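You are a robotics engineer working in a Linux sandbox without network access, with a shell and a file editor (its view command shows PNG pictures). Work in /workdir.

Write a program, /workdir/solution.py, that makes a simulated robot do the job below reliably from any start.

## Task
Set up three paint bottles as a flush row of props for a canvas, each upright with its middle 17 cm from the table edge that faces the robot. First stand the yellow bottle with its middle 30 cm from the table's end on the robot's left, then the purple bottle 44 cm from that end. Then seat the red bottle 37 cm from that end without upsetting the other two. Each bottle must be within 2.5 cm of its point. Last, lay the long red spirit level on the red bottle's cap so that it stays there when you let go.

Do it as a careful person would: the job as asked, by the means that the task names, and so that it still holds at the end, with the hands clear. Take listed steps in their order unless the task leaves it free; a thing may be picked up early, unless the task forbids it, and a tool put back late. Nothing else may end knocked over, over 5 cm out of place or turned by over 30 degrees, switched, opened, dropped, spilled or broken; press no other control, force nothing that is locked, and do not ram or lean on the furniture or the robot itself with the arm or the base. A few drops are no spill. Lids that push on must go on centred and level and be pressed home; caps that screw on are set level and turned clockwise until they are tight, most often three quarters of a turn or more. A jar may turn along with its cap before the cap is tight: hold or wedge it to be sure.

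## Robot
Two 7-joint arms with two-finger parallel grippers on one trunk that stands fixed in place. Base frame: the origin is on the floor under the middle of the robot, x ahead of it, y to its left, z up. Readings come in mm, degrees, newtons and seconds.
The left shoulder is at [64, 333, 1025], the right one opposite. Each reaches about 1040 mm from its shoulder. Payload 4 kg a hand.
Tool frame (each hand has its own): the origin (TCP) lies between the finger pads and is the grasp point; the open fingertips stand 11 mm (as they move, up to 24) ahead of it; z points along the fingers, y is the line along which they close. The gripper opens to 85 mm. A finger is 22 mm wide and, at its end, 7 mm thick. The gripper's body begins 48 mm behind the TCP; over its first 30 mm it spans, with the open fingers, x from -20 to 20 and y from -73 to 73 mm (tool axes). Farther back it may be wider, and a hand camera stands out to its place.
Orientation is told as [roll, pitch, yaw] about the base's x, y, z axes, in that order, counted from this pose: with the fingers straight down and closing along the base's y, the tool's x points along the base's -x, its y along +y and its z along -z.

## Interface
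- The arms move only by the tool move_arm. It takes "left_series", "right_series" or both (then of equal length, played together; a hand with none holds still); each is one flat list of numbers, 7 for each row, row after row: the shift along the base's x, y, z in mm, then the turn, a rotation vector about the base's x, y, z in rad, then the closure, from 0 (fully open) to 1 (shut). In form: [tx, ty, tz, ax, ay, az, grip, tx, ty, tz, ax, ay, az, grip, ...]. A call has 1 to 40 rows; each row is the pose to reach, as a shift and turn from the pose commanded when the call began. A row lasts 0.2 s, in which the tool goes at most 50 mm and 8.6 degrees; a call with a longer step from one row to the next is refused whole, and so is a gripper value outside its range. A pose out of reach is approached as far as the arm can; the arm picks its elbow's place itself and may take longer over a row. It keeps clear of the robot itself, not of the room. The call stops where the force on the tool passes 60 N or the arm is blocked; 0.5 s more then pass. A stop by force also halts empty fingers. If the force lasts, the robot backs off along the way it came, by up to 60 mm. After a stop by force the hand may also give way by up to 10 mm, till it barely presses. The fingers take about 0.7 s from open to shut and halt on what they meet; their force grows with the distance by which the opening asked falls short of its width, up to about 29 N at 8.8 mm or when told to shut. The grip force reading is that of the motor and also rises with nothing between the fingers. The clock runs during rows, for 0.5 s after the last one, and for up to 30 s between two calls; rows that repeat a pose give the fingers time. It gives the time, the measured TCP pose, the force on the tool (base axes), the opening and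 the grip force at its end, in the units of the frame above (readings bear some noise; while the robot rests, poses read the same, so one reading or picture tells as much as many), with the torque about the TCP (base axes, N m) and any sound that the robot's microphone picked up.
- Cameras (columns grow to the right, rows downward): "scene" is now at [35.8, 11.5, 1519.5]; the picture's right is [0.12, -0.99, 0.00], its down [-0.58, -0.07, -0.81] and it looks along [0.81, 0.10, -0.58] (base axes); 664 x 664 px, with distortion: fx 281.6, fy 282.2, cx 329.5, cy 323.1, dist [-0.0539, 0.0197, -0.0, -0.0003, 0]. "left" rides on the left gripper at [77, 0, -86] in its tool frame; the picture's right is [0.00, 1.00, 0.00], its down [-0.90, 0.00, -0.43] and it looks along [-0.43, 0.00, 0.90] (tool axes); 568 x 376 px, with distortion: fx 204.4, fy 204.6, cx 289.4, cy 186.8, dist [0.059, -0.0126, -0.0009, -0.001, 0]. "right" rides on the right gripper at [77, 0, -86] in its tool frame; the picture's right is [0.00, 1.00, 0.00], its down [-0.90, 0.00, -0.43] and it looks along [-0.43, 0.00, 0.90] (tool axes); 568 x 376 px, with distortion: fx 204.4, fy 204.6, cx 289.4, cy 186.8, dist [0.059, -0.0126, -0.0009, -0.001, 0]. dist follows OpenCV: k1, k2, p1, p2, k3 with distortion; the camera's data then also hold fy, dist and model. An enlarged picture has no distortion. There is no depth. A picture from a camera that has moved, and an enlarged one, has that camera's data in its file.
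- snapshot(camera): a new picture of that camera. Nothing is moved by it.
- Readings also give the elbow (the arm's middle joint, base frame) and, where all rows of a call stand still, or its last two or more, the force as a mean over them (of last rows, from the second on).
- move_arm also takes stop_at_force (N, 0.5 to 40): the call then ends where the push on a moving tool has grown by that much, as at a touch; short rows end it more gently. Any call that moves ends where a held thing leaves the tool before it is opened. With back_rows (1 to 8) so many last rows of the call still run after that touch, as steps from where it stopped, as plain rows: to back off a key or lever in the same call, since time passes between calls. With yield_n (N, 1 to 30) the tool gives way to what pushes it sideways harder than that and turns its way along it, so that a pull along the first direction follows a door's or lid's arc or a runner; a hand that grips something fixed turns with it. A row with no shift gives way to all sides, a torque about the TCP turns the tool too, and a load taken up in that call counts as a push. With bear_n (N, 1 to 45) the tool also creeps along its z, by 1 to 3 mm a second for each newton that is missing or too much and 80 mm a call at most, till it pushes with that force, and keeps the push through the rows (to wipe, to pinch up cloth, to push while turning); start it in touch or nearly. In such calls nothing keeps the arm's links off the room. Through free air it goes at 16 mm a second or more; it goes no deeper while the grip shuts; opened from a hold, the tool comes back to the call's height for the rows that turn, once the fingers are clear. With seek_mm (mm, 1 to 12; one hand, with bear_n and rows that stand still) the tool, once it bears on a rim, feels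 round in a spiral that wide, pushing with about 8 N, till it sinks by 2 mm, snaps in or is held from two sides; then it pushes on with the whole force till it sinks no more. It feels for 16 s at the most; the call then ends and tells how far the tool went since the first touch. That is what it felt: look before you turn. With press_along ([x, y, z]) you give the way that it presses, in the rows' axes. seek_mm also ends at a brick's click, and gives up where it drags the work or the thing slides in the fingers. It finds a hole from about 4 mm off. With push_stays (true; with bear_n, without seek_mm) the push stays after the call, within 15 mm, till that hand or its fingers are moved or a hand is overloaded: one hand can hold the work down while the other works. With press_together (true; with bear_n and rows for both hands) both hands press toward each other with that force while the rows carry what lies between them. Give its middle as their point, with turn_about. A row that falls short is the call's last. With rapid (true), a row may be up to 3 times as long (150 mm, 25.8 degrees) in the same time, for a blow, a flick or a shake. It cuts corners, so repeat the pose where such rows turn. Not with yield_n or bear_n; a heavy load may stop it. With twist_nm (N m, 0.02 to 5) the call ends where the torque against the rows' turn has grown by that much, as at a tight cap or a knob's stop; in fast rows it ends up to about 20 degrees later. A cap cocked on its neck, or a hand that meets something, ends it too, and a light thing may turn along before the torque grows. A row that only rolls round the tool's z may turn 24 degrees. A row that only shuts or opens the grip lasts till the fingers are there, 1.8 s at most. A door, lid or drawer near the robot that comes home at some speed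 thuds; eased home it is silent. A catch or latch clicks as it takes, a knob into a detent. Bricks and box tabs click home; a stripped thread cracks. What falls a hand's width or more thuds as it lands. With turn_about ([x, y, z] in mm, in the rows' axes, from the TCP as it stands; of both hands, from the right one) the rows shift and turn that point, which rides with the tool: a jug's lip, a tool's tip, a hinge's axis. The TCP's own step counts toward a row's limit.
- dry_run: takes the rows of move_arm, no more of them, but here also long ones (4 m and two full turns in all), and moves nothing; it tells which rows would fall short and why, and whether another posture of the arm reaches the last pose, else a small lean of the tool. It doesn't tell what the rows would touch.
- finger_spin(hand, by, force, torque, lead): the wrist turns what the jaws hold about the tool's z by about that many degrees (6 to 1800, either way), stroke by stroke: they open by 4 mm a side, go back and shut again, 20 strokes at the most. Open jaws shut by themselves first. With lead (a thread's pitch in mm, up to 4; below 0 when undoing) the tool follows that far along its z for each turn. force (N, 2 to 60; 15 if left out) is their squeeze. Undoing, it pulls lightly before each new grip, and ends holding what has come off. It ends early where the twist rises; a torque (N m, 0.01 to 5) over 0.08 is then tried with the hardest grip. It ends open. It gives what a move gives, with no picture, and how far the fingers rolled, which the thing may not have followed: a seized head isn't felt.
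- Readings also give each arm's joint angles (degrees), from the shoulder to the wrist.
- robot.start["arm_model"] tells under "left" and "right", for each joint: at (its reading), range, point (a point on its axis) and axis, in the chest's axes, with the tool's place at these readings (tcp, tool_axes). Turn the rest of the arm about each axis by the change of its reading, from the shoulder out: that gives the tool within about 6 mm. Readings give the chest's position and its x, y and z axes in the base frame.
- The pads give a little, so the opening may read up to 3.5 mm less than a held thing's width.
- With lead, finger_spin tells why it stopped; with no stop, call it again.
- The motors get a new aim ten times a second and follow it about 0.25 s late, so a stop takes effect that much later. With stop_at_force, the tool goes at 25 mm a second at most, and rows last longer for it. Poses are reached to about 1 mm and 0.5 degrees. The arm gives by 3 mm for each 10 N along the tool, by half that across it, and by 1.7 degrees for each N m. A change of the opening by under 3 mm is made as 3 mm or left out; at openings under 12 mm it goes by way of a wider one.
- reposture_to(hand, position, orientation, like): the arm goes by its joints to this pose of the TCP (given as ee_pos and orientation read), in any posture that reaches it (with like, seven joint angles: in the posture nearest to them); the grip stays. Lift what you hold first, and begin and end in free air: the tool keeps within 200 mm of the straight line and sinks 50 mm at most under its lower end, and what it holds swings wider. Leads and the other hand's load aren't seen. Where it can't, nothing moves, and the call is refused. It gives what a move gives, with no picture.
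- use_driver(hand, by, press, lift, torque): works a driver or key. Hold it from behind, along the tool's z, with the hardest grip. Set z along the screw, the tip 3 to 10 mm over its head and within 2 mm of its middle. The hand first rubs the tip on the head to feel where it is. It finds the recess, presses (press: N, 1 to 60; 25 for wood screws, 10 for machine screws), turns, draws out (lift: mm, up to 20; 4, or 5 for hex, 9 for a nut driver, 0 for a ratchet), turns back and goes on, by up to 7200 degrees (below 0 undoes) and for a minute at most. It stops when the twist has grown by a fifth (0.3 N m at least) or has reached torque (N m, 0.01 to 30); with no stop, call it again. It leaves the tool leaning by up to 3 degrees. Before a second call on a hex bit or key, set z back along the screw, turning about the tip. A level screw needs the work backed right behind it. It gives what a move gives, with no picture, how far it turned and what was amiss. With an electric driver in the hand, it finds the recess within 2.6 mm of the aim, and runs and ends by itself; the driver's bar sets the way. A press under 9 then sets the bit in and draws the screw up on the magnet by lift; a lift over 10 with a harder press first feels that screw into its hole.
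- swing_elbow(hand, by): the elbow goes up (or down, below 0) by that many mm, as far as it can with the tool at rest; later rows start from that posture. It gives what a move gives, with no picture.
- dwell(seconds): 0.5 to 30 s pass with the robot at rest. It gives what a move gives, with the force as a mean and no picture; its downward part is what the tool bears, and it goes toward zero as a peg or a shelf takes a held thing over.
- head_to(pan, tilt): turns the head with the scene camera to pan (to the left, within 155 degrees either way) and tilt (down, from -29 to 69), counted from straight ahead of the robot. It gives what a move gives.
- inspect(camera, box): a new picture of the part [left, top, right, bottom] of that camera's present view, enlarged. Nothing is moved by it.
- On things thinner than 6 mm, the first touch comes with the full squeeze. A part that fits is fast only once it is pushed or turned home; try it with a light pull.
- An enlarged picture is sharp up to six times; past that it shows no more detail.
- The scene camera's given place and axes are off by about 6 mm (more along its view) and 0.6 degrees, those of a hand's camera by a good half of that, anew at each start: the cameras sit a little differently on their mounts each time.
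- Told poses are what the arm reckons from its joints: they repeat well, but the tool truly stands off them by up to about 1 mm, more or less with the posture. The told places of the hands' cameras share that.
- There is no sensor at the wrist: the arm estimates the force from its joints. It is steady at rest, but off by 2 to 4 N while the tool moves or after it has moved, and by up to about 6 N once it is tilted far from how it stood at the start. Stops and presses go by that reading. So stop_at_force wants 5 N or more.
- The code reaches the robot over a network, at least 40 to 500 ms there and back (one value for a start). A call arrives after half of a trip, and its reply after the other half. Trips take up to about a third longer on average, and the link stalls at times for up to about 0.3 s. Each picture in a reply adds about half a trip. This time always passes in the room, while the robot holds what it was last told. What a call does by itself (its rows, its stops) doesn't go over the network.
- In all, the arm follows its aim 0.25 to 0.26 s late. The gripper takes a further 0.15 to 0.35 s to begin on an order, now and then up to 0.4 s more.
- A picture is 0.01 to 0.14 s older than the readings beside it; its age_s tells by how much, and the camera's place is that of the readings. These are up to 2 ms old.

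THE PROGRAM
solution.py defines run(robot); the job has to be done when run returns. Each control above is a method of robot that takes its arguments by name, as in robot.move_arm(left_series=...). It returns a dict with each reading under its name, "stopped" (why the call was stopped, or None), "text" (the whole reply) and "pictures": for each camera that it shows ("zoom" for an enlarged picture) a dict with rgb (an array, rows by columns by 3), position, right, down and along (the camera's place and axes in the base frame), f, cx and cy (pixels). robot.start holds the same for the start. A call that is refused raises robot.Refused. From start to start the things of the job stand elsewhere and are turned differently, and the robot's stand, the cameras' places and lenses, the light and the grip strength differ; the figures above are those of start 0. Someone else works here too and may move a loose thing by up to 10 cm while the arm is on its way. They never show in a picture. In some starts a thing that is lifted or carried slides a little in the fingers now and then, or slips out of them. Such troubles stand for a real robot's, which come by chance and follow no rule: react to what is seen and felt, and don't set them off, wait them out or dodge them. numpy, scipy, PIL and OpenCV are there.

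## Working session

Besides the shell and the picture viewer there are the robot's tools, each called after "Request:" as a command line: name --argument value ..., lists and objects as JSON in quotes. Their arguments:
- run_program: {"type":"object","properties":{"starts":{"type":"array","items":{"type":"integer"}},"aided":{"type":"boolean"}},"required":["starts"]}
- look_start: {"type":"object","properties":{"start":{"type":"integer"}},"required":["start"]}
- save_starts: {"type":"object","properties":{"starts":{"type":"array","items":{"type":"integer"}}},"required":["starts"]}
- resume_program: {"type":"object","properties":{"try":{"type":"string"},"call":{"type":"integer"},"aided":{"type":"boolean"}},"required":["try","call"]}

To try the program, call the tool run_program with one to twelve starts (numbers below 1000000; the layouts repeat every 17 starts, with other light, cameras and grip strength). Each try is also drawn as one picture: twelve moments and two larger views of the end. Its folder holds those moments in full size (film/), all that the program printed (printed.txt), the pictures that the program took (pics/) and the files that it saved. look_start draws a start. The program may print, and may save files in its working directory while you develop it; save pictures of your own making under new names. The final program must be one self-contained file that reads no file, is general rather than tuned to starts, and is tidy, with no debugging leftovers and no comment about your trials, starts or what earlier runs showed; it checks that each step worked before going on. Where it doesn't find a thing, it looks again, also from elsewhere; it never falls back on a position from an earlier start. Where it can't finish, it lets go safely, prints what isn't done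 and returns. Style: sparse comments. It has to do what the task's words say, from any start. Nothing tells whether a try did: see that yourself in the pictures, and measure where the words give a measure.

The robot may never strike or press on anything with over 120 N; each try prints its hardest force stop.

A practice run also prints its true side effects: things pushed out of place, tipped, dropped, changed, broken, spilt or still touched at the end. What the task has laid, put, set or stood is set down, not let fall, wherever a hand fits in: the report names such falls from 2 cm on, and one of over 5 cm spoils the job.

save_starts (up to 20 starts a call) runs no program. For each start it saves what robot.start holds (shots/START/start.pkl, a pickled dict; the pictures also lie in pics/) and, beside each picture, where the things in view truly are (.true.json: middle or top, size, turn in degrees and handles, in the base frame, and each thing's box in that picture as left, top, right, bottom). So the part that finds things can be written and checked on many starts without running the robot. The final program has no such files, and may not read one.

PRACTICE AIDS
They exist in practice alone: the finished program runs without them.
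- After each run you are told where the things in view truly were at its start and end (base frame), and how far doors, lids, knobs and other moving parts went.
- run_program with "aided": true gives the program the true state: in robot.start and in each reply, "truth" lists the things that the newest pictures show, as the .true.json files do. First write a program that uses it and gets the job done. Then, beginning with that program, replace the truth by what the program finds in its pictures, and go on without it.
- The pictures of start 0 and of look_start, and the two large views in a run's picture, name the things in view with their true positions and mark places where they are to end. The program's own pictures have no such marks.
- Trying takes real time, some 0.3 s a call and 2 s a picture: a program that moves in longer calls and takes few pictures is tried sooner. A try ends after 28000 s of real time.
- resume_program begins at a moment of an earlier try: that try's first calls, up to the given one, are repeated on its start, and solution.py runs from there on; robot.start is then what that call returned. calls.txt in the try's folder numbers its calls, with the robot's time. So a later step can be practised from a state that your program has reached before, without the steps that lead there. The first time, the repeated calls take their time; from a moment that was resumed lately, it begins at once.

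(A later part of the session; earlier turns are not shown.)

View /workdir/v/m0.png

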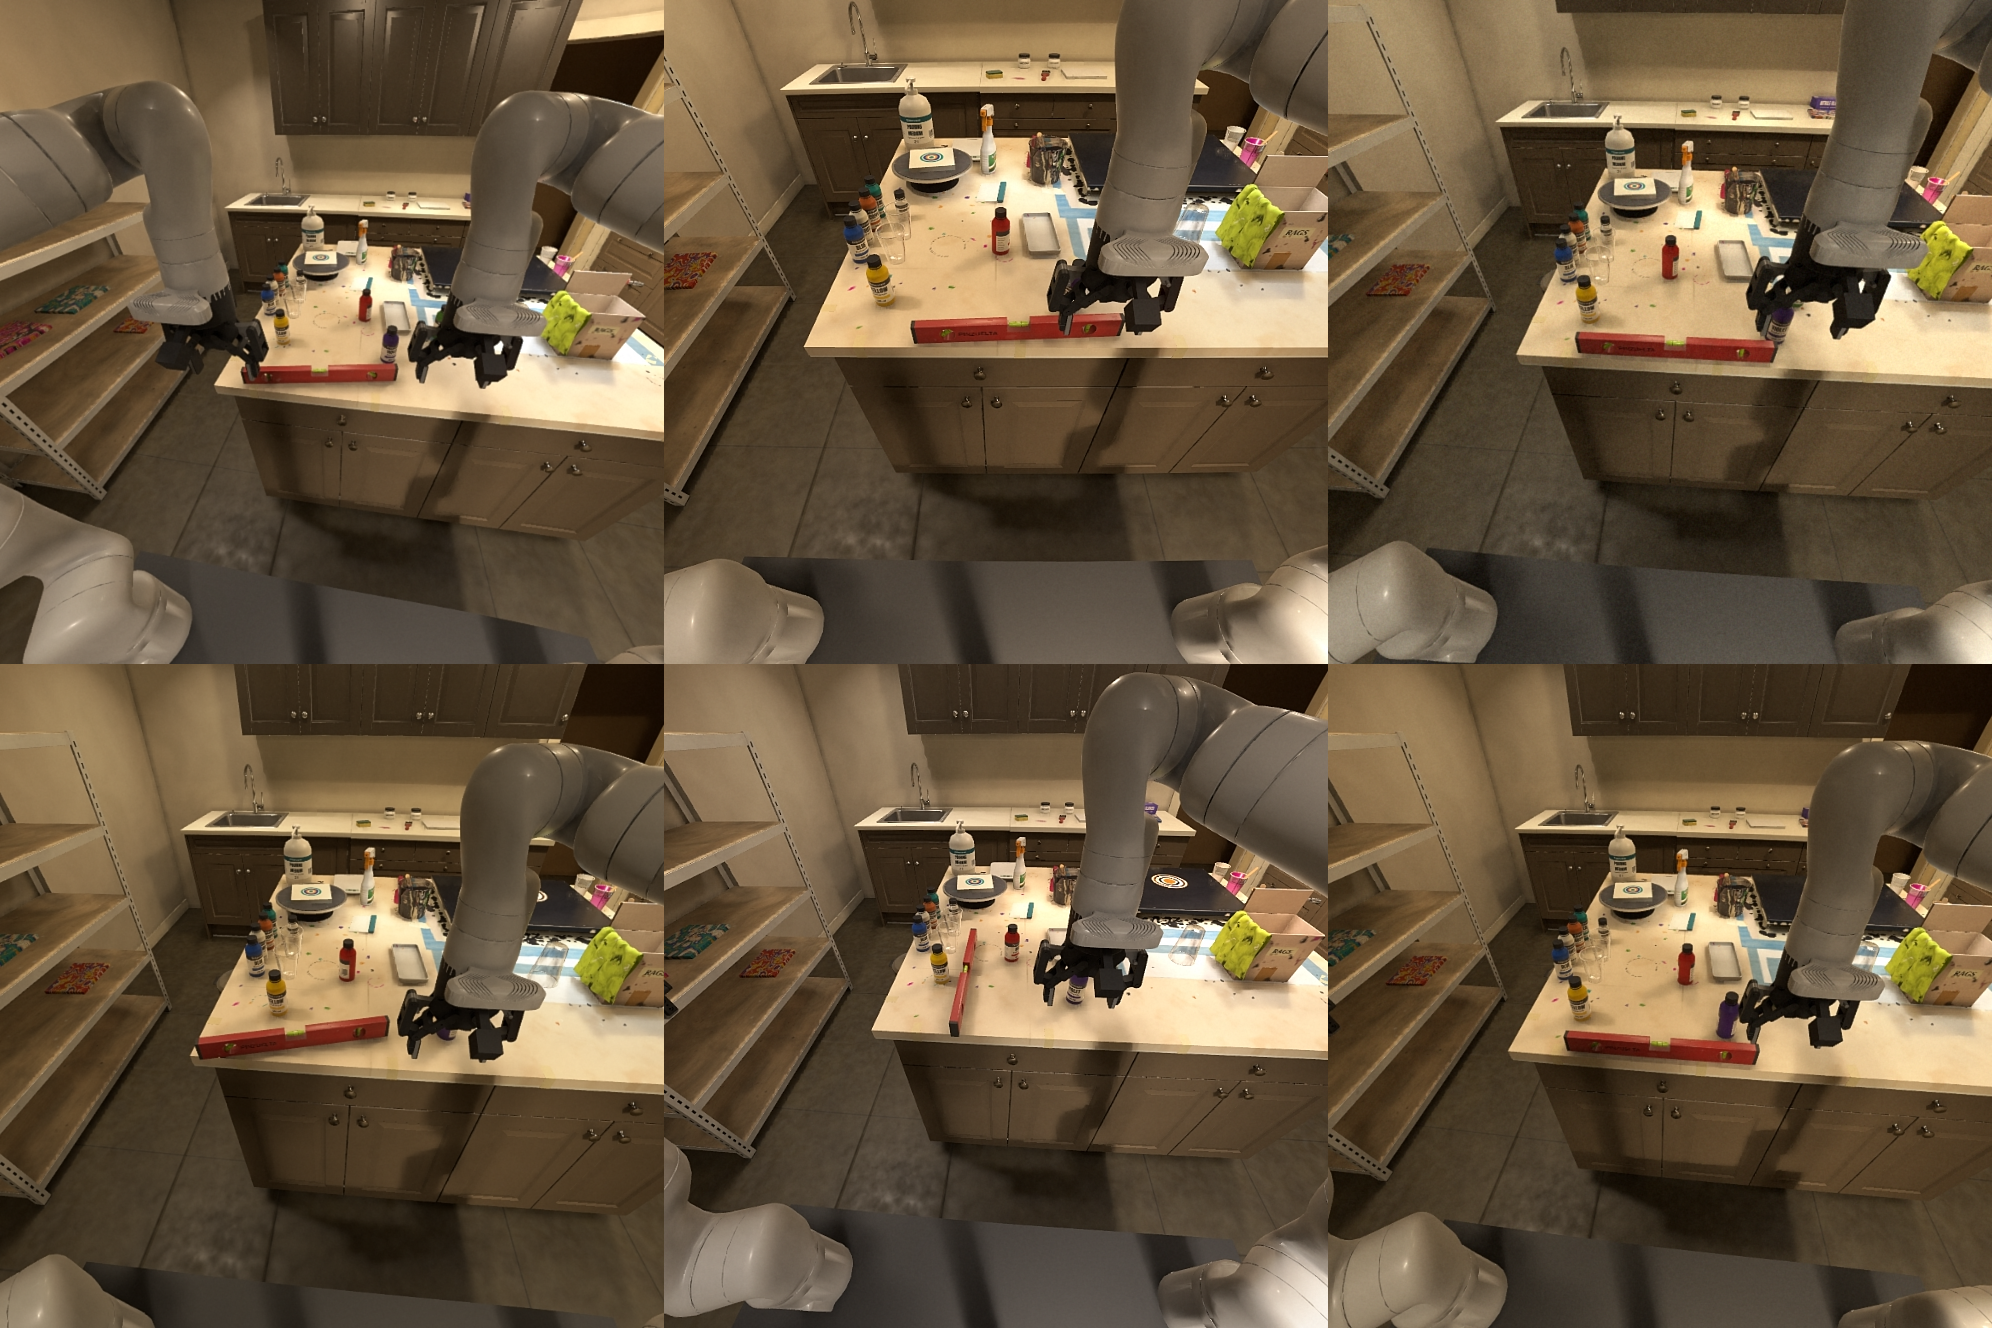

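View /workdir/v/m1.png

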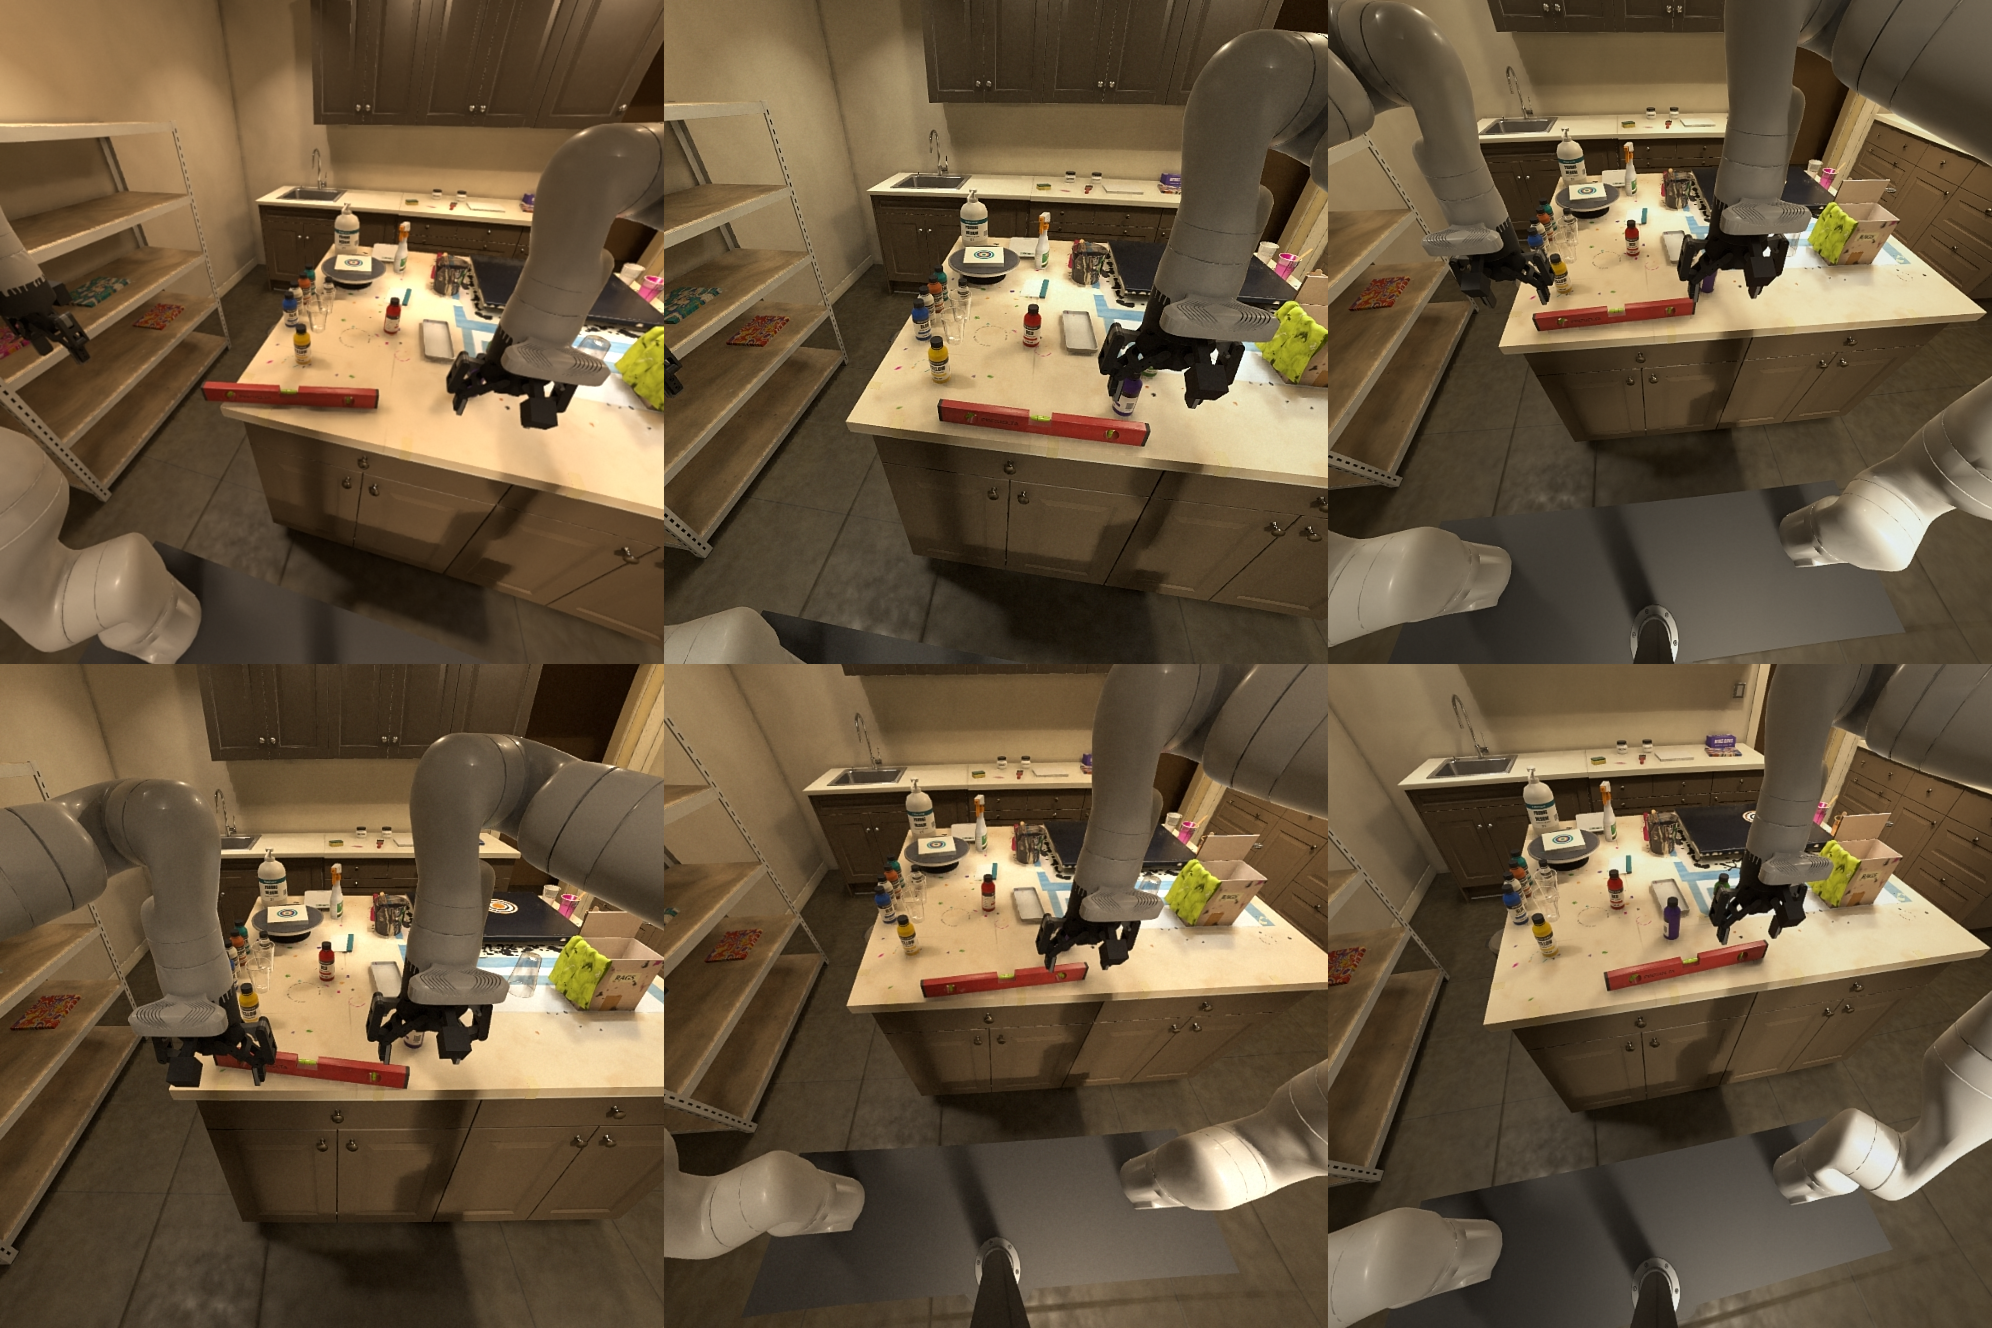

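View /workdir/v/m2.png

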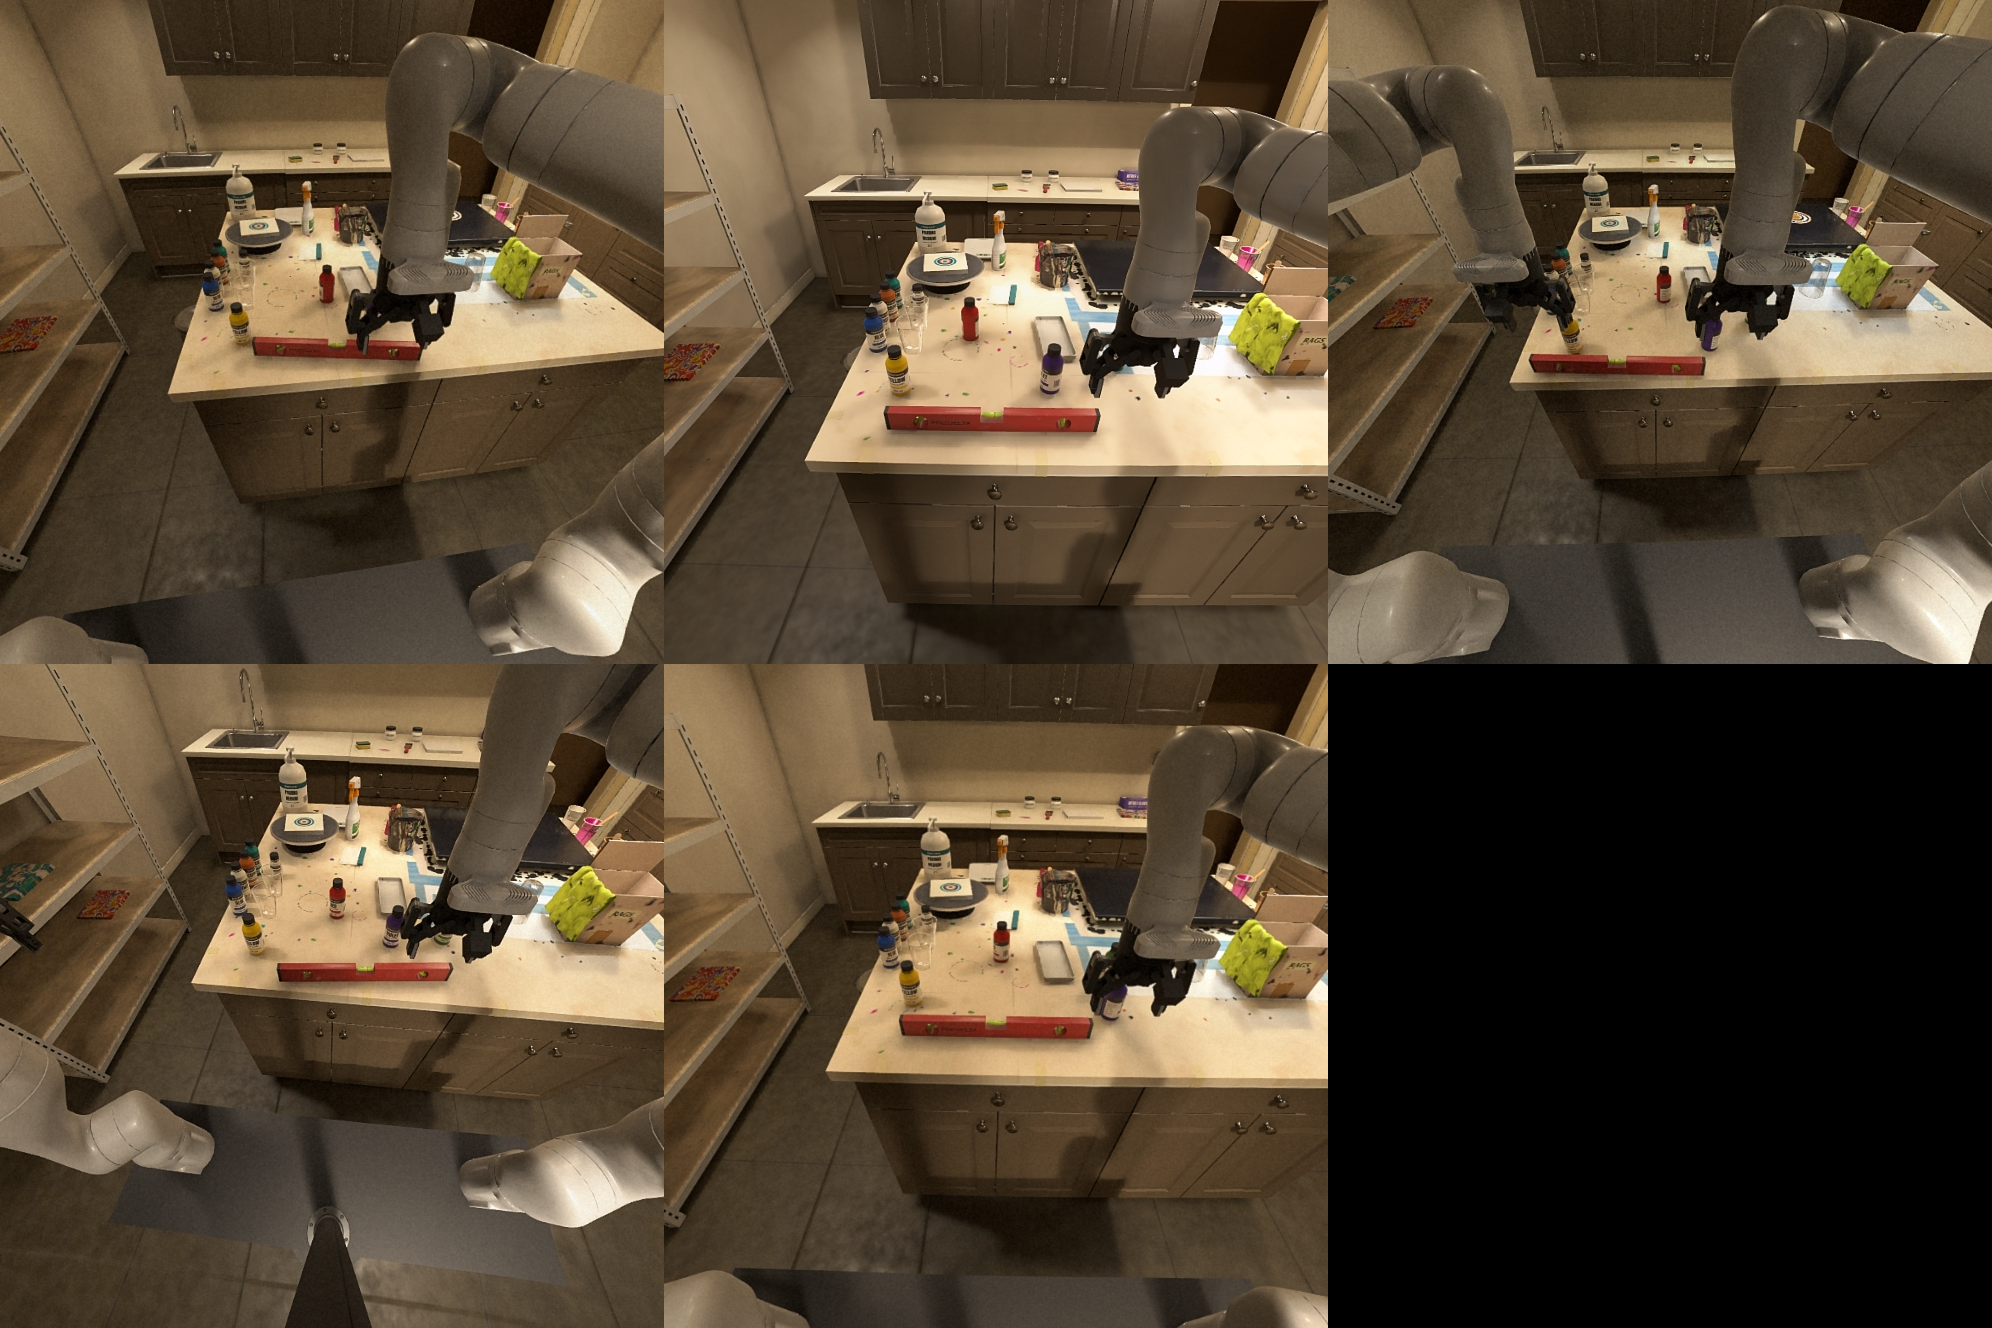

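```bash
cd /workdir; python3 -c "
import pickle
for s in range(17):
    d=pickle.load(open(f'shots/{s}/start.pkl','rb'))
    print(s,d['left_joint angles'],d['right_joint angles'],d['left_orientation'],d['right_orientation'])
"
cat > solution.py <<'EOF'
import numpy as np, time
from scipy.spatial.transform import Rotation as Rot
R0=np.diag([-1.,1,-1])
def pose(r,h):
    return np.array(r[h+'_ee_pos'],float), Rot.from_euler('xyz',r[h+'_orientation'],degrees=True).as_matrix()@R0
def tool(head,pitch):
    a,t=np.radians([head,pitch])
    z=np.array([np.cos(a)*np.cos(t),np.sin(a)*np.cos(t),-np.sin(t)])
    y=np.array([np.sin(a),-np.cos(a),0])
    return np.column_stack([np.cross(y,z),y,z])
def rows(r,h,p,R,g,n=None):
    p0,Q=pose(r,h)
    d=np.array(p)-p0; w=Rot.from_matrix(R@Q.T).as_rotvec()
    n=n or int(max(1,np.ceil(np.linalg.norm(d)/40),np.ceil(np.degrees(np.linalg.norm(w))/8)))
    return [float(v) for k in range(1,n+1) for v in [*(d*k/n),*(w*k/n),g]]
def show(r):
    print({k:v for k,v in r.items() if k not in('pictures','text','truth','arm_model')}, list(r.get('pictures',{})))
def run(robot):
    r=robot.start
    print(dir(robot))
    for h,s in (('left',1),('right',-1)):
        p0,Q=pose(r,h)
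        t=time.time()
        r=robot.move_arm(**{h+'_series':rows(r,h,[330,s*560,1200],Q,0)}); print(time.time()-t); print(r['text']); print(list(r['pictures']))
        rr=[float(v) for k in range(1,10) for v in [0,0,0,0,0,s*np.radians(20*k),0]]
        print(robot.dry_run(**{h+'_series':rr}))
        r=robot.move_arm(**{h+'_series':rr}); show(r)
    r=robot.head_to(pan=3,tilt=42); show(r)
    t=time.time()
    z=robot.inspect(camera='scene',box=[200,200,464,420]); print(time.time()-t); show(z); print({k:(v.shape if k=='rgb' else v) for k,v in z['pictures']['zoom'].items()})
    T={t['name']:t for t in robot.start['truth']}
    c=np.array(T['yellow paint bottle']['centre'])
    R=tool(-10,40)
    r=robot.move_arm(left_series=rows(r,'left',c+[0,0,20]-R[:,2]*200,R,0)); show(r)
    r=robot.move_arm(left_series=rows(r,'left',c+[0,0,20]-R[:,2]*100,R,0)); show(r)
    z=robot.inspect(camera='left',box=[190,60,390,300]); print({k:(v.shape if k=='rgb' else v) for k,v in z['pictures']['zoom'].items()})
    print(z.get('truth'))
    r=robot.move_arm(left_series=rows(r,'left',c+[0,0,20],R,0)); show(r)
    r=robot.move_arm(left_series=[0,0,0,0,0,0,1]); show(r)
    r=robot.move_arm(left_series=[0,0,30,0,0,0,1]*4); show(r); print(r['text'])
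    z=robot.inspect(camera='scene',box=[200,240,310,350])
    r=robot.move_arm(left_series=[0,0,-40,0,0,0,1],stop_at_force=6); show(r); print(r['text'])
    r=robot.move_arm(left_series=[0,0,0,0,0,0,0]); show(r)
    r=robot.move_arm(left_series=rows(r,'left',c+[0,0,20]-R[:,2]*100,R,0)); show(r)
EOF
```

```text
0 [54.0, -4.9, 25.5, 80.3, 2.1, 104.1, 151.9] [25.3, 5.4, -8.9, 71.9, 1.0, 102.6, 146.2] [-0.1, 0.0, 0.1] [0.0, -0.1, 0.1]
1 [-17.6, 4.1, 29.4, 81.0, -2.0, 95.5, -133.2] [33.3, 5.3, -0.5, 79.2, 0.0, 95.5, 146.2] [0.0, 0.0, -0.1] [0.0, 0.0, 0.0]
2 [-34.8, 4.8, 10.0, 79.8, -0.8, 95.4, -135.3] [26.0, 4.0, -6.4, 72.6, 0.4, 103.4, 147.8] [0.1, 0.0, 0.0] [0.0, 0.0, 0.0]
3 [-39.1, 4.9, 6.2, 79.7, -0.5, 95.5, -134.8] [33.1, 5.4, -0.8, 79.0, 0.1, 95.5, 146.1] [-0.1, 0.1, 0.0] [0.0, 0.0, 0.1]
4 [-15.1, 5.6, 35.1, 74.2, -3.3, 101.2, -130.6] [36.2, 10.3, -1.1, 66.0, 0.2, 103.8, 142.8] [0.0, 0.0, 0.0] [0.0, 0.0, 0.0]
5 [-32.1, 4.7, 17.2, 79.9, -1.4, 95.5, -130.8] [11.4, 4.6, -23.3, 80.4, 1.9, 95.4, 145.6] [0.0, -0.1, 0.0] [0.0, 0.0, 0.1]
6 [-34.9, 4.6, 16.2, 80.0, -1.3, 95.5, -129.0] [30.9, 5.0, -2.8, 79.6, 0.2, 95.5, 146.3] [0.0, -0.1, -0.1] [0.0, 0.0, 0.0]
7 [-22.9, 4.7, 25.7, 80.3, -2.1, 95.5, -131.7] [32.6, 5.2, -0.2, 70.3, 0.0, 104.5, 147.0] [0.0, 0.0, 0.0] [0.1, 0.0, -0.2]
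8 [-6.5, 11.5, -34.6, 74.0, 6.5, 96.5, 153.2] [32.2, 5.2, -0.5, 70.2, 0.0, 104.5, 147.4] [0.0, 0.0, 0.0] [0.0, 0.0, 0.1]
9 [11.9, 4.4, -22.4, 80.5, 1.7, 95.3, 145.8] [34.0, 8.2, -2.0, 71.0, 0.3, 100.8, 144.0] [0.0, -0.1, 0.0] [0.0, 0.0, 0.0]
10 [-24.2, 4.8, 20.0, 80.0, -1.6, 95.6, -136.0] [10.6, 3.1, -22.1, 81.8, 1.1, 95.2, 147.5] [0.0, 0.1, 0.0] [0.0, 0.0, 0.1]
11 [-9.2, 5.0, 33.5, 80.3, -2.6, 95.6, -137.7] [-46.8, 16.4, -82.0, 79.6, 16.4, 97.6, 147.4] [0.0, 0.2, 0.0] [0.1, 0.0, 0.0]
12 [-20.8, 4.7, 19.5, 80.0, -1.6, 95.5, -140.0] [32.2, 4.5, -0.3, 74.0, 0.0, 101.5, 147.5] [0.0, 0.0, 0.0] [0.0, 0.0, 0.0]
13 [-17.4, 5.3, 32.3, 76.2, -2.8, 99.4, -130.8] [-6.1, 12.2, -35.5, 73.2, 7.1, 96.7, 152.0] [0.0, 0.0, 0.0] [0.1, 0.0, 0.0]
14 [-19.9, 14.4, -53.9, 74.1, 11.7, 97.1, 148.3] [33.9, 7.0, -0.8, 71.3, 0.1, 101.6, 145.3] [0.0, -0.1, 0.1] [0.1, -0.1, 0.0]
15 [-42.4, 4.9, 6.0, 79.6, -0.5, 95.5, -131.7] [23.5, 4.5, -10.3, 80.1, 0.8, 95.4, 146.2] [0.0, 0.0, 0.0] [0.0, 0.0, -0.1]
16 [-15.6, 5.4, 31.0, 75.1, -2.8, 100.3, -134.0] [-6.8, 11.7, -35.4, 73.9, 7.0, 96.7, 153.0] [0.1, 0.0, 0.0] [-0.3, 0.1, 0.2]
```

Request:
run_program --starts '[0]' --aided true

```text
start 0: the program ran to its end; ended at 32 s after 18 calls; force stops 0; side effects: none; picture: runs/002_start0/film.png
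truly, at the start (base frame, mm): yellow paint bottle middle [754.0, 270.0, 961.0], turned -90.0 degrees; island front edge top [655.0, -310.0, 900.0], turned -90.0 degrees; violet paint bottle middle [709.0, -87.0, 961.0], turned -67.0 degrees; red paint bottle middle [927.0, -4.0, 961.0], turned 61.0 degrees; spirit level middle [592.0, 114.0, 926.0], turned 99.0 degrees; lid middle [927.0, -4.0, 1018.0], turned 61.0 degrees; lid middle [709.0, -87.0, 1018.0], turned -67.0 degrees
truly, at the end (base frame, mm): yellow paint bottle middle [755.0, 270.0, 961.0], turned -90.0 degrees; island front edge top [655.0, -310.0, 900.0], turned -90.0 degrees; violet paint bottle middle [709.0, -87.0, 961.0], turned -67.0 degrees; red paint bottle middle [927.0, -4.0, 961.0], turned 61.0 degrees; spirit level middle [592.0, 114.0, 926.0], turned 99.0 degrees; lid middle [927.0, -4.0, 1018.0], turned 61.0 degrees; lid middle [755.0, 270.0, 1018.0], turned -90.0 degrees; plastic cup middle [914.0, 272.0, 947.0], turned -90.0 degrees; lid middle [919.0, 370.0, 1018.0], turned -47.0 degrees; blue paint bottle middle [919.0, 370.0, 961.0], turned -47.0 degrees; lid middle [994.0, 378.0, 1018.0], turned -37.0 degrees; white paint bottle middle [994.0, 378.0, 961.0], turned -37.0 degrees; plastic cup middle [1024.0, 275.0, 947.0], turned -90.0 degrees; lid middle [709.0, -87.0, 1018.0], turned -67.0 degrees; left island drawer middle [745.0, 40.0, 755.0], slid to 0.0 (shut 0.0, open 400.0); lid middle [1069.0, 372.0, 1018.0], turned -32.0 degrees
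truly, parts that move: left island drawer slides from 0 (shut) to 400 (open) mm: 0 at the start, 0 to 0 on the way, 0 at the end
w: [284.8, 200.9, 1356.1]
right_ee_pos: [330.3, -560.0, 1199.9]
right_orientation: [-0.1, -0.1, -179.7]
right_ft_force: [-0.4, -1.1, 0.5]
right_moment: [0.14, -0.09, 0.06]
right_gripper_width: 85.3
right_finger_force: 0.1
right_joint angles: [92.5, -8.5, 126.4, 72.6, 7.0, 102.4, 36.0]
right_elbow: [78.0, -385.8, 1441.8]
left joints allow a turn about the tool's z of: [90.0, -270.0]
chest position: [0.0, -0.2, 1024.8]
chest axes: [[1.0, 0.0, 0.0], [0.0, 1.0, 0.0], [0.0, 0.0, 1.0]]
head pan, tilt: [3.0, 41.9]
stopped in row 1 (left hand): the force on the tool changed by as much as was asked; the commanded pose now lies on the row's line, as far along as the tool got
{'stopped': None, 'clock': 30.9, 'left_ee_pos': [753.9, 270.1, 981.1], 'left_orientation': [0.0, 50.2, 170.0], 'left_ft_force': [0.3, -2.4, 0.6], 'left_mean force': [0.43, -2.43, 0.51], 'left_moment': [0.18, 0.01, 0.24], 'left_gripper_width': 85.3, 'left_finger_force': 0.0, 'left_joint angles': [31.5, 37.4, 45.6, 100.0, -98.9, 29.6, 89.8], 'left_elbow': [284.8, 200.9, 1356.1], 'right_ee_pos': [330.3, -560.0, 1199.9], 'right_orientation': [-0.1, -0.1, -179.7], 'right_ft_force': [-0.4, -1.2, 0.5], 'right_mean force': [-0.38, -1.17, 0.49], 'right_moment': [0.16, -0.09, 0.04], 'right_gripper_width': 85.3, 'right_finger_force': 0.0, 'right_joint angles': [92.5, -8.5, 126.4, 72.6, 7.0, 102.4, 36.0], 'right_elbow': [78.0, -385.8, 1441.8], "left joints allow a turn about the tool's z of": [90.0, -270.0], 'chest position': [0.0, -0.2, 1024.8], 'chest axes': [[1.0, 0.0, 0.0], [0.0, 1.0, 0.0], [0.0, 0.0, 1.0]], 'head pan, tilt': [3.0, 41.9]} []
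{'stopped': None, 'clock': 32.2, 'left_ee_pos': [677.6, 283.6, 1045.0], 'left_orientation': [0.1, 50.1, 170.0], 'left_ft_force': [0.2, -2.2, -0.2], 'left_moment': [0.14, -0.08, 0.17], 'left_gripper_width': 85.3, 'left_finger_force': 0.1, 'left_joint angles': [37.6, 22.2, 49.8, 109.0, -83.8, 26.1, 82.3], 'left_elbow': [194.1, 236.1, 1412.9], 'right_ee_pos': [330.2, -560.0, 1199.9], 'right_orientation': [-0.1, -0.2, -179.7], 'right_ft_force': [-0.3, -0.9, 0.2], 'right_moment': [0.11, -0.13, 0.13], 'right_gripper_width': 85.3, 'right_finger_force': 0.0, 'right_joint angles': [92.5, -8.6, 126.4, 72.5, 7.0, 102.5, 36.0], 'right_elbow': [77.9, -387.1, 1441.8], "left joints allow a turn about the tool's z of": [240.0, -250.0], 'chest position': [-0.1, -0.2, 1024.8], 'chest axes': [[1.0, 0.0, 0.0001], [0.0, 1.0, 0.0], [-0.0001, 0.0, 1.0]], 'head pan, tilt': [3.0, 41.9]} []
```

```bash
cd /workdir; ls -R runs/002_start0 | head -60; cat runs/002_start0/calls.txt | cut -c1-200; cut -c1-520 runs/002_start0/printed.txt | head -70
```

```text
runs/002_start0:
calls.txt
film
film.png
pics
printed.txt
solution.py

runs/002_start0/film:
00_0s.png
01_6s.png
02_6s.png
03_14s.png
04_14s.png
05_21s.png
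06_21s.png
07_27s.png
08_27s.png
09_32s.png
10_32s.png
11_32s.png

runs/002_start0/pics:
000_left.json
000_left.png
000_right.json
000_right.png
000_scene.json
000_scene.png
010_zoom.json
010_zoom.png
014_zoom.json
014_zoom.png
019_zoom.json
019_zoom.png
1 2.8 s move_arm
2 3.0 s dry_run
3 6.2 s move_arm
4 10.2 s move_arm
5 10.4 s dry_run
6 13.7 s move_arm
7 15.0 s head_to
8 15.2 s inspect
9 18.5 s move_arm
10 20.7 s move_arm
11 20.8 s inspect
12 22.2 s move_arm
13 24.6 s move_arm
14 26.8 s move_arm
15 27.0 s inspect
16 29.4 s move_arm
17 30.9 s move_arm
18 32.2 s move_arm
['Refused', '__class__', '__copy__', '__deepcopy__', '__delattr__', '__dict__', '__dir__', '__doc__', '__eq__', '__firstlineno__', '__format__', '__ge__', '__getattr__', '__getattribute__', '__getstate__', '__gt__', '__hash__', '__init__', '__init_subclass__', '__le__', '__lt__', '__module__', '__ne__', '__new__', '__reduce__', '__reduce_ex__', '__repr__', '__setattr__', '__sizeof__', '__static_attributes__', '__str__', '__subclasshook__', '__weakref__', '_answer', '_n', 'start']
3.631465196609497
clock: 2.8
left_ee_pos: [330.6, 559.0, 1198.6]
left_orientation: [-0.2, 0.0, 0.1]
left_ft_force: [0.2, -0.2, -2.0]
left_moment: [0.02, 0.01, -0.04]
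left_gripper_width: 85.3
left_finger_force: 0.0
left_joint angles: [86.8, -38.3, 66.7, 73.1, 39.7, 117.6, 175.5]
left_elbow: [54.9, 585.9, 1359.1]
right_ee_pos: [348.2, -141.7, 1203.7]
right_orientation: [0.0, -0.1, 0.1]
right_ft_force: [0.1, 0.2, -0.4]
right_moment: [-0.15, -0.1, 0.04]
right_gripper_width: 85.3
right_finger_force: 0.0
right_joint angles: [25.3, 5.4, -8.9, 72.0, 1.0, 102.6, 146.2]
right_elbow: [96.9, -319.0, 1444.1]
left joints allow a turn about the tool's z of: [0.0, -360.0]
chest position: [0.0, -0.1, 1024.8]
chest axes: [[1.0, 0.0, 0.0], [0.0, 1.0, 0.0], [0.0, 0.0, 1.0]]
head pan, tilt: [7.1, 35.5]
[]
{'stopped': None, 'text': 'every row is in reach', 'every row is in reach': '', 'truth': [{'name': 'yellow paint bottle', 'centre': [754.0, 270.0, 961.0], 'size': [49.0, 49.0, 123.0], 'yaw': -90.0, 'tilt': 0, 'foot_top_z': [900.0, 1023.0]}, {'name': 'island front edge', 'top': [655.0, -310.0, 900.0], 'size': [1360.0, 220.0], 'yaw': -90.0}, {'name': 'violet paint bottle', 'centre': [709.0, -87.0, 961.0], 'size': [49.0, 49.0, 123.0], 'yaw': -67.0, 'tilt': 0, 'foot_top_z': [900.0, 1023.0]}, {'name': 'red paint bottle'
{'stopped': None, 'clock': 6.2, 'left_ee_pos': [330.0, 560.1, 1199.9], 'left_orientation': [-0.1, -0.2, -179.7], 'left_ft_force': [0.7, 0.5, -0.2], 'left_moment': [-0.02, 0.18, 0.04], 'left_gripper_width': 85.3, 'left_finger_force': 0.0, 'left_joint angles': [89.9, -8.9, 122.7, 72.7, 7.9, 102.5, 34.5], 'left_elbow': [74.8, 390.0, 1441.1], 'right_ee_pos': [348.2, -141.8, 1203.7], 'right_orientation': [0.0, -0.2, 0.1], 'right_ft_force': [0.0, -0.3, -0.9], 'right_moment': [0.04, -0.17, 0.01], 'right_gripper_width': 85
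5.197062015533447
clock: 10.2
left_ee_pos: [330.1, 560.0, 1200.0]
left_orientation: [-0.1, -0.2, -180.0]
left_ft_force: [0.3, -0.6, -0.3]
left_moment: [0.12, 0.09, -0.03]
left_gripper_width: 85.3
left_finger_force: 0.0
left_joint angles: [89.7, -9.0, 122.3, 72.7, 8.0, 102.5, 34.6]
left_elbow: [74.8, 390.0, 1441.1]
right_ee_pos: [329.9, -559.6, 1198.3]
right_orientation: [0.2, -0.1, 0.1]
right_ft_force: [1.8, 0.3, 2.3]
right_moment: [0.1, 0.16, 0.1]
right_gripper_width: 85.3
right_finger_force: 0.0
right_joint angles: [86.8, -38.5, 66.4, 73.1, 40.0, 117.7, 175.5]
right_elbow: [55.1, -588.1, 1357.9]
right joints allow a turn about the tool's z of: [360.0, 0.0]
chest position: [0.0, -0.2, 1024.8]
chest axes: [[1.0, 0.0, 0.0], [0.0, 1.0, 0.0], [0.0, 0.0, 1.0]]
head pan, tilt: [7.1, 35.5]
[]
{'stopped': None, 'text': 'every row is in reach', 'every row is in reach': '', 'truth': [{'name': 'yellow paint bottle', 'centre': [754.0, 270.0, 961.0], 'size': [49.0, 49.0, 123.0], 'yaw': -90.0, 'tilt': 0, 'foot_top_z': [900.0, 1023.0]}, {'name': 'island front edge', 'top': [655.0, -310.0, 900.0], 'size': [1360.0, 220.0], 'yaw': -90.0}, {'name': 'violet paint bottle', 'centre': [709.0, -87.0, 961.0], 'size': [49.0, 49.0, 123.0], 'yaw': -67.0, 'tilt': 0, 'foot_top_z': [900.0, 1023.0]}, {'name': 'red paint bottle'
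{'stopped': None, 'clock': 13.7, 'left_ee_pos': [330.0, 560.1, 1200.0], 'left_orientation': [-0.2, -0.2, -180.0], 'left_ft_force': [0.4, -1.0, -0.1], 'left_moment': [0.21, -0.16, -0.1], 'left_gripper_width': 85.3, 'left_finger_force': 0.0, 'left_joint angles': [89.7, -8.9, 122.3, 72.7, 8.0, 102.5, 34.7], 'left_elbow': [74.8, 390.0, 1441.1], 'right_ee_pos': [330.3, -560.0, 1199.9], 'right_orientation': [0.0, -0.2, -179.8], 'right_ft_force': [-1.0, -0.4, 1.2], 'right_moment': [-0.01, -0.14, 0.1], 'right_gripper_width
{'stopped': None, 'clock': 15.0, 'left_ee_pos': [330.1, 560.1, 1200.0], 'left_orientation': [-0.1, -0.2, -180.0], 'left_ft_force': [0.4, -1.2, 0.1], 'left_moment': [0.24, -0.16, -0.1], 'left_gripper_width': 85.3, 'left_finger_force': 0.1, 'left_joint angles': [89.7, -9.0, 122.3, 72.7, 8.0, 102.5, 34.6], 'left_elbow': [75.1, 391.0, 1441.0], 'right_ee_pos': [330.3, -560.0, 1199.9], 'right_orientation': [-0.1, -0.1, -179.7], 'right_ft_force': [-1.4, -1.0, 1.0], 'right_moment': [0.06, -0.21, 0.15], 'right_gripper_width
1.3907630443572998
{'stopped': None, '2.47 times; it has an f, cx and cy of its own': ''} ['zoom']
{'position': array([  31.9,    4.7, 1509.4]), 'right': array([ 0.0532, -0.9986,  0.    ]), 'down': array([-0.667 , -0.0355, -0.7442]), 'along': array([ 0.7431,  0.0396, -0.668 ]), 'f': 694.4, 'cx': 325.4, 'cy': 365.2, 'age_s': 0.021, 'rgb': (664, 664, 3)}
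{'stopped': None, 'clock': 18.5, 'left_ee_pos': [602.8, 296.1, 1109.7], 'left_orientation': [0.1, 50.0, 170.1], 'left_ft_force': [0.6, -1.7, -0.6], 'left_moment': [0.11, -0.16, -0.16], 'left_gripper_width': 85.3, 'left_finger_force': 0.0, 'left_joint angles': [69.1, 7.0, 78.9, 113.8, -53.8, 24.4, 58.7], 'left_elbow': [90.1, 280.0, 1441.9], 'right_ee_pos': [330.3, -560.0, 1200.0], 'right_orientation': [-0.1, -0.1, -179.7], 'right_ft_force': [-0.4, -0.5, -0.6], 'right_moment': [0.14, -0.2, 0.11], 'right_gripper_width
{'stopped': None, 'clock': 20.7, 'left_ee_pos': [679.1, 283.6, 1045.8], 'left_orientation': [0.1, 50.0, 170.1], 'left_ft_force': [1.4, -1.7, 0.1], 'left_moment': [0.12, 0.05, -0.21], 'left_gripper_width': 85.3, 'left_finger_force': 0.1, 'left_joint angles': [38.9, 22.9, 51.9, 108.7, -83.9, 27.2, 81.9], 'left_elbow': [196.0, 230.0, 1411.0], 'right_ee_pos': [330.3, -560.1, 1199.9], 'right_orientation': [-0.1, -0.1, -179.7], 'right_ft_force': [-0.8, -0.3, -0.4], 'right_moment': [0.13, -0.22, 0.13], 'right_gripper_widt
{'position': array([ 663.6,  286.3, 1160.2]), 'right': array([-0.1718, -0.9851,  0.0015]), 'down': array([-0.896 ,  0.1556, -0.4159]), 'along': array([ 0.4095, -0.0727, -0.9094]), 'f': 327.0, 'cx': 282.8, 'cy': 198.2, 'age_s': 0.031, 'rgb': (377, 568, 3)}
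[{'name': 'yellow paint bottle', 'centre': [754.0, 270.0, 961.0], 'size': [49.0, 49.0, 123.0], 'yaw': -90.0, 'tilt': 0, 'foot_top_z': [900.0, 1023.0]}, {'name': 'island front edge', 'top': [655.0, -310.0, 900.0], 'size': [1360.0, 220.0], 'yaw': -90.0}, {'name': 'violet paint bottle', 'centre': [709.0, -87.0, 961.0], 'size': [49.0, 49.0, 123.0], 'yaw': -67.0, 'tilt': 0, 'foot_top_z': [900.0, 1023.0]}, {'name': 'red paint bottle', 'centre': [927.0, -4.0, 961.0], 'size': [49.0, 49.0, 123.0], 'yaw': 61.0, 'tilt': 0, 'f
{'stopped': None, 'clock': 22.2, 'left_ee_pos': [753.5, 270.1, 980.7], 'left_orientation': [0.0, 49.9, 170.0], 'left_ft_force': [-0.4, -1.6, 0.3], 'left_moment': [0.15, -0.16, 0.11], 'left_gripper_width': 85.3, 'left_finger_force': 0.0, 'left_joint angles': [32.2, 37.7, 46.9, 99.8, -98.4, 30.3, 88.7], 'left_elbow': [285.0, 197.1, 1354.7], 'right_ee_pos': [330.3, -560.0, 1200.0], 'right_orientation': [-0.1, -0.1, -179.7], 'right_ft_force': [-0.4, -0.7, -0.3], 'right_moment': [0.16, -0.22, 0.09], 'right_gripper_width
{'stopped': None, 'clock': 24.6, 'left_ee_pos': [752.9, 270.2, 981.1], 'left_orientation': [0.3, 50.0, 170.3], 'left_ft_force': [-0.5, -1.4, -0.3], 'left_mean force': [-0.31, -1.45, -0.2], 'left_moment': [0.02, -0.12, 0.19], 'left_gripper_width': 46.7, 'left_finger_force': 27.0, 'left_joint angles': [32.2, 37.6, 46.9, 100.0, -98.7, 30.4, 89.0], 'left_elbow': [285.0, 197.1, 1354.7], 'right_ee_pos': [330.3, -560.0, 1199.9], 'right_orientation': [-0.1, -0.1, -179.7], 'right_ft_force': [-0.5, -0.7, -0.2], 'right_mean f
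{'stopped': None, 'clock': 26.8, 'left_ee_pos': [753.5, 269.8, 1010.0], 'left_orientation': [-0.1, 50.2, 169.9], 'left_ft_force': [0.0, -3.1, -2.1], 'left_mean force': [-0.54, -2.46, -2.03], 'left_moment': [0.11, -0.04, 0.31], 'left_gripper_width': 46.7, 'left_finger_force': 26.5, 'left_joint angles': [32.9, 35.1, 47.7, 98.0, -90.3, 30.0, 81.4], 'left_elbow': [269.9, 203.0, 1367.1], 'right_ee_pos': [330.4, -560.0, 1199.9], 'right_orientation': [-0.1, -0.1, -179.7], 'right_ft_force': [0.1, -1.4, 1.3], 'right_mean fo
clock: 26.8
left_ee_pos: [753.5, 269.8, 1010.0]
left_orientation: [-0.1, 50.2, 169.9]
left_ft_force: [0.0, -3.1, -2.1]
left_mean force: [-0.54, -2.46, -2.03]
left_moment: [0.11, -0.04, 0.31]
left_gripper_width: 46.7
left_finger_force: 26.5
```

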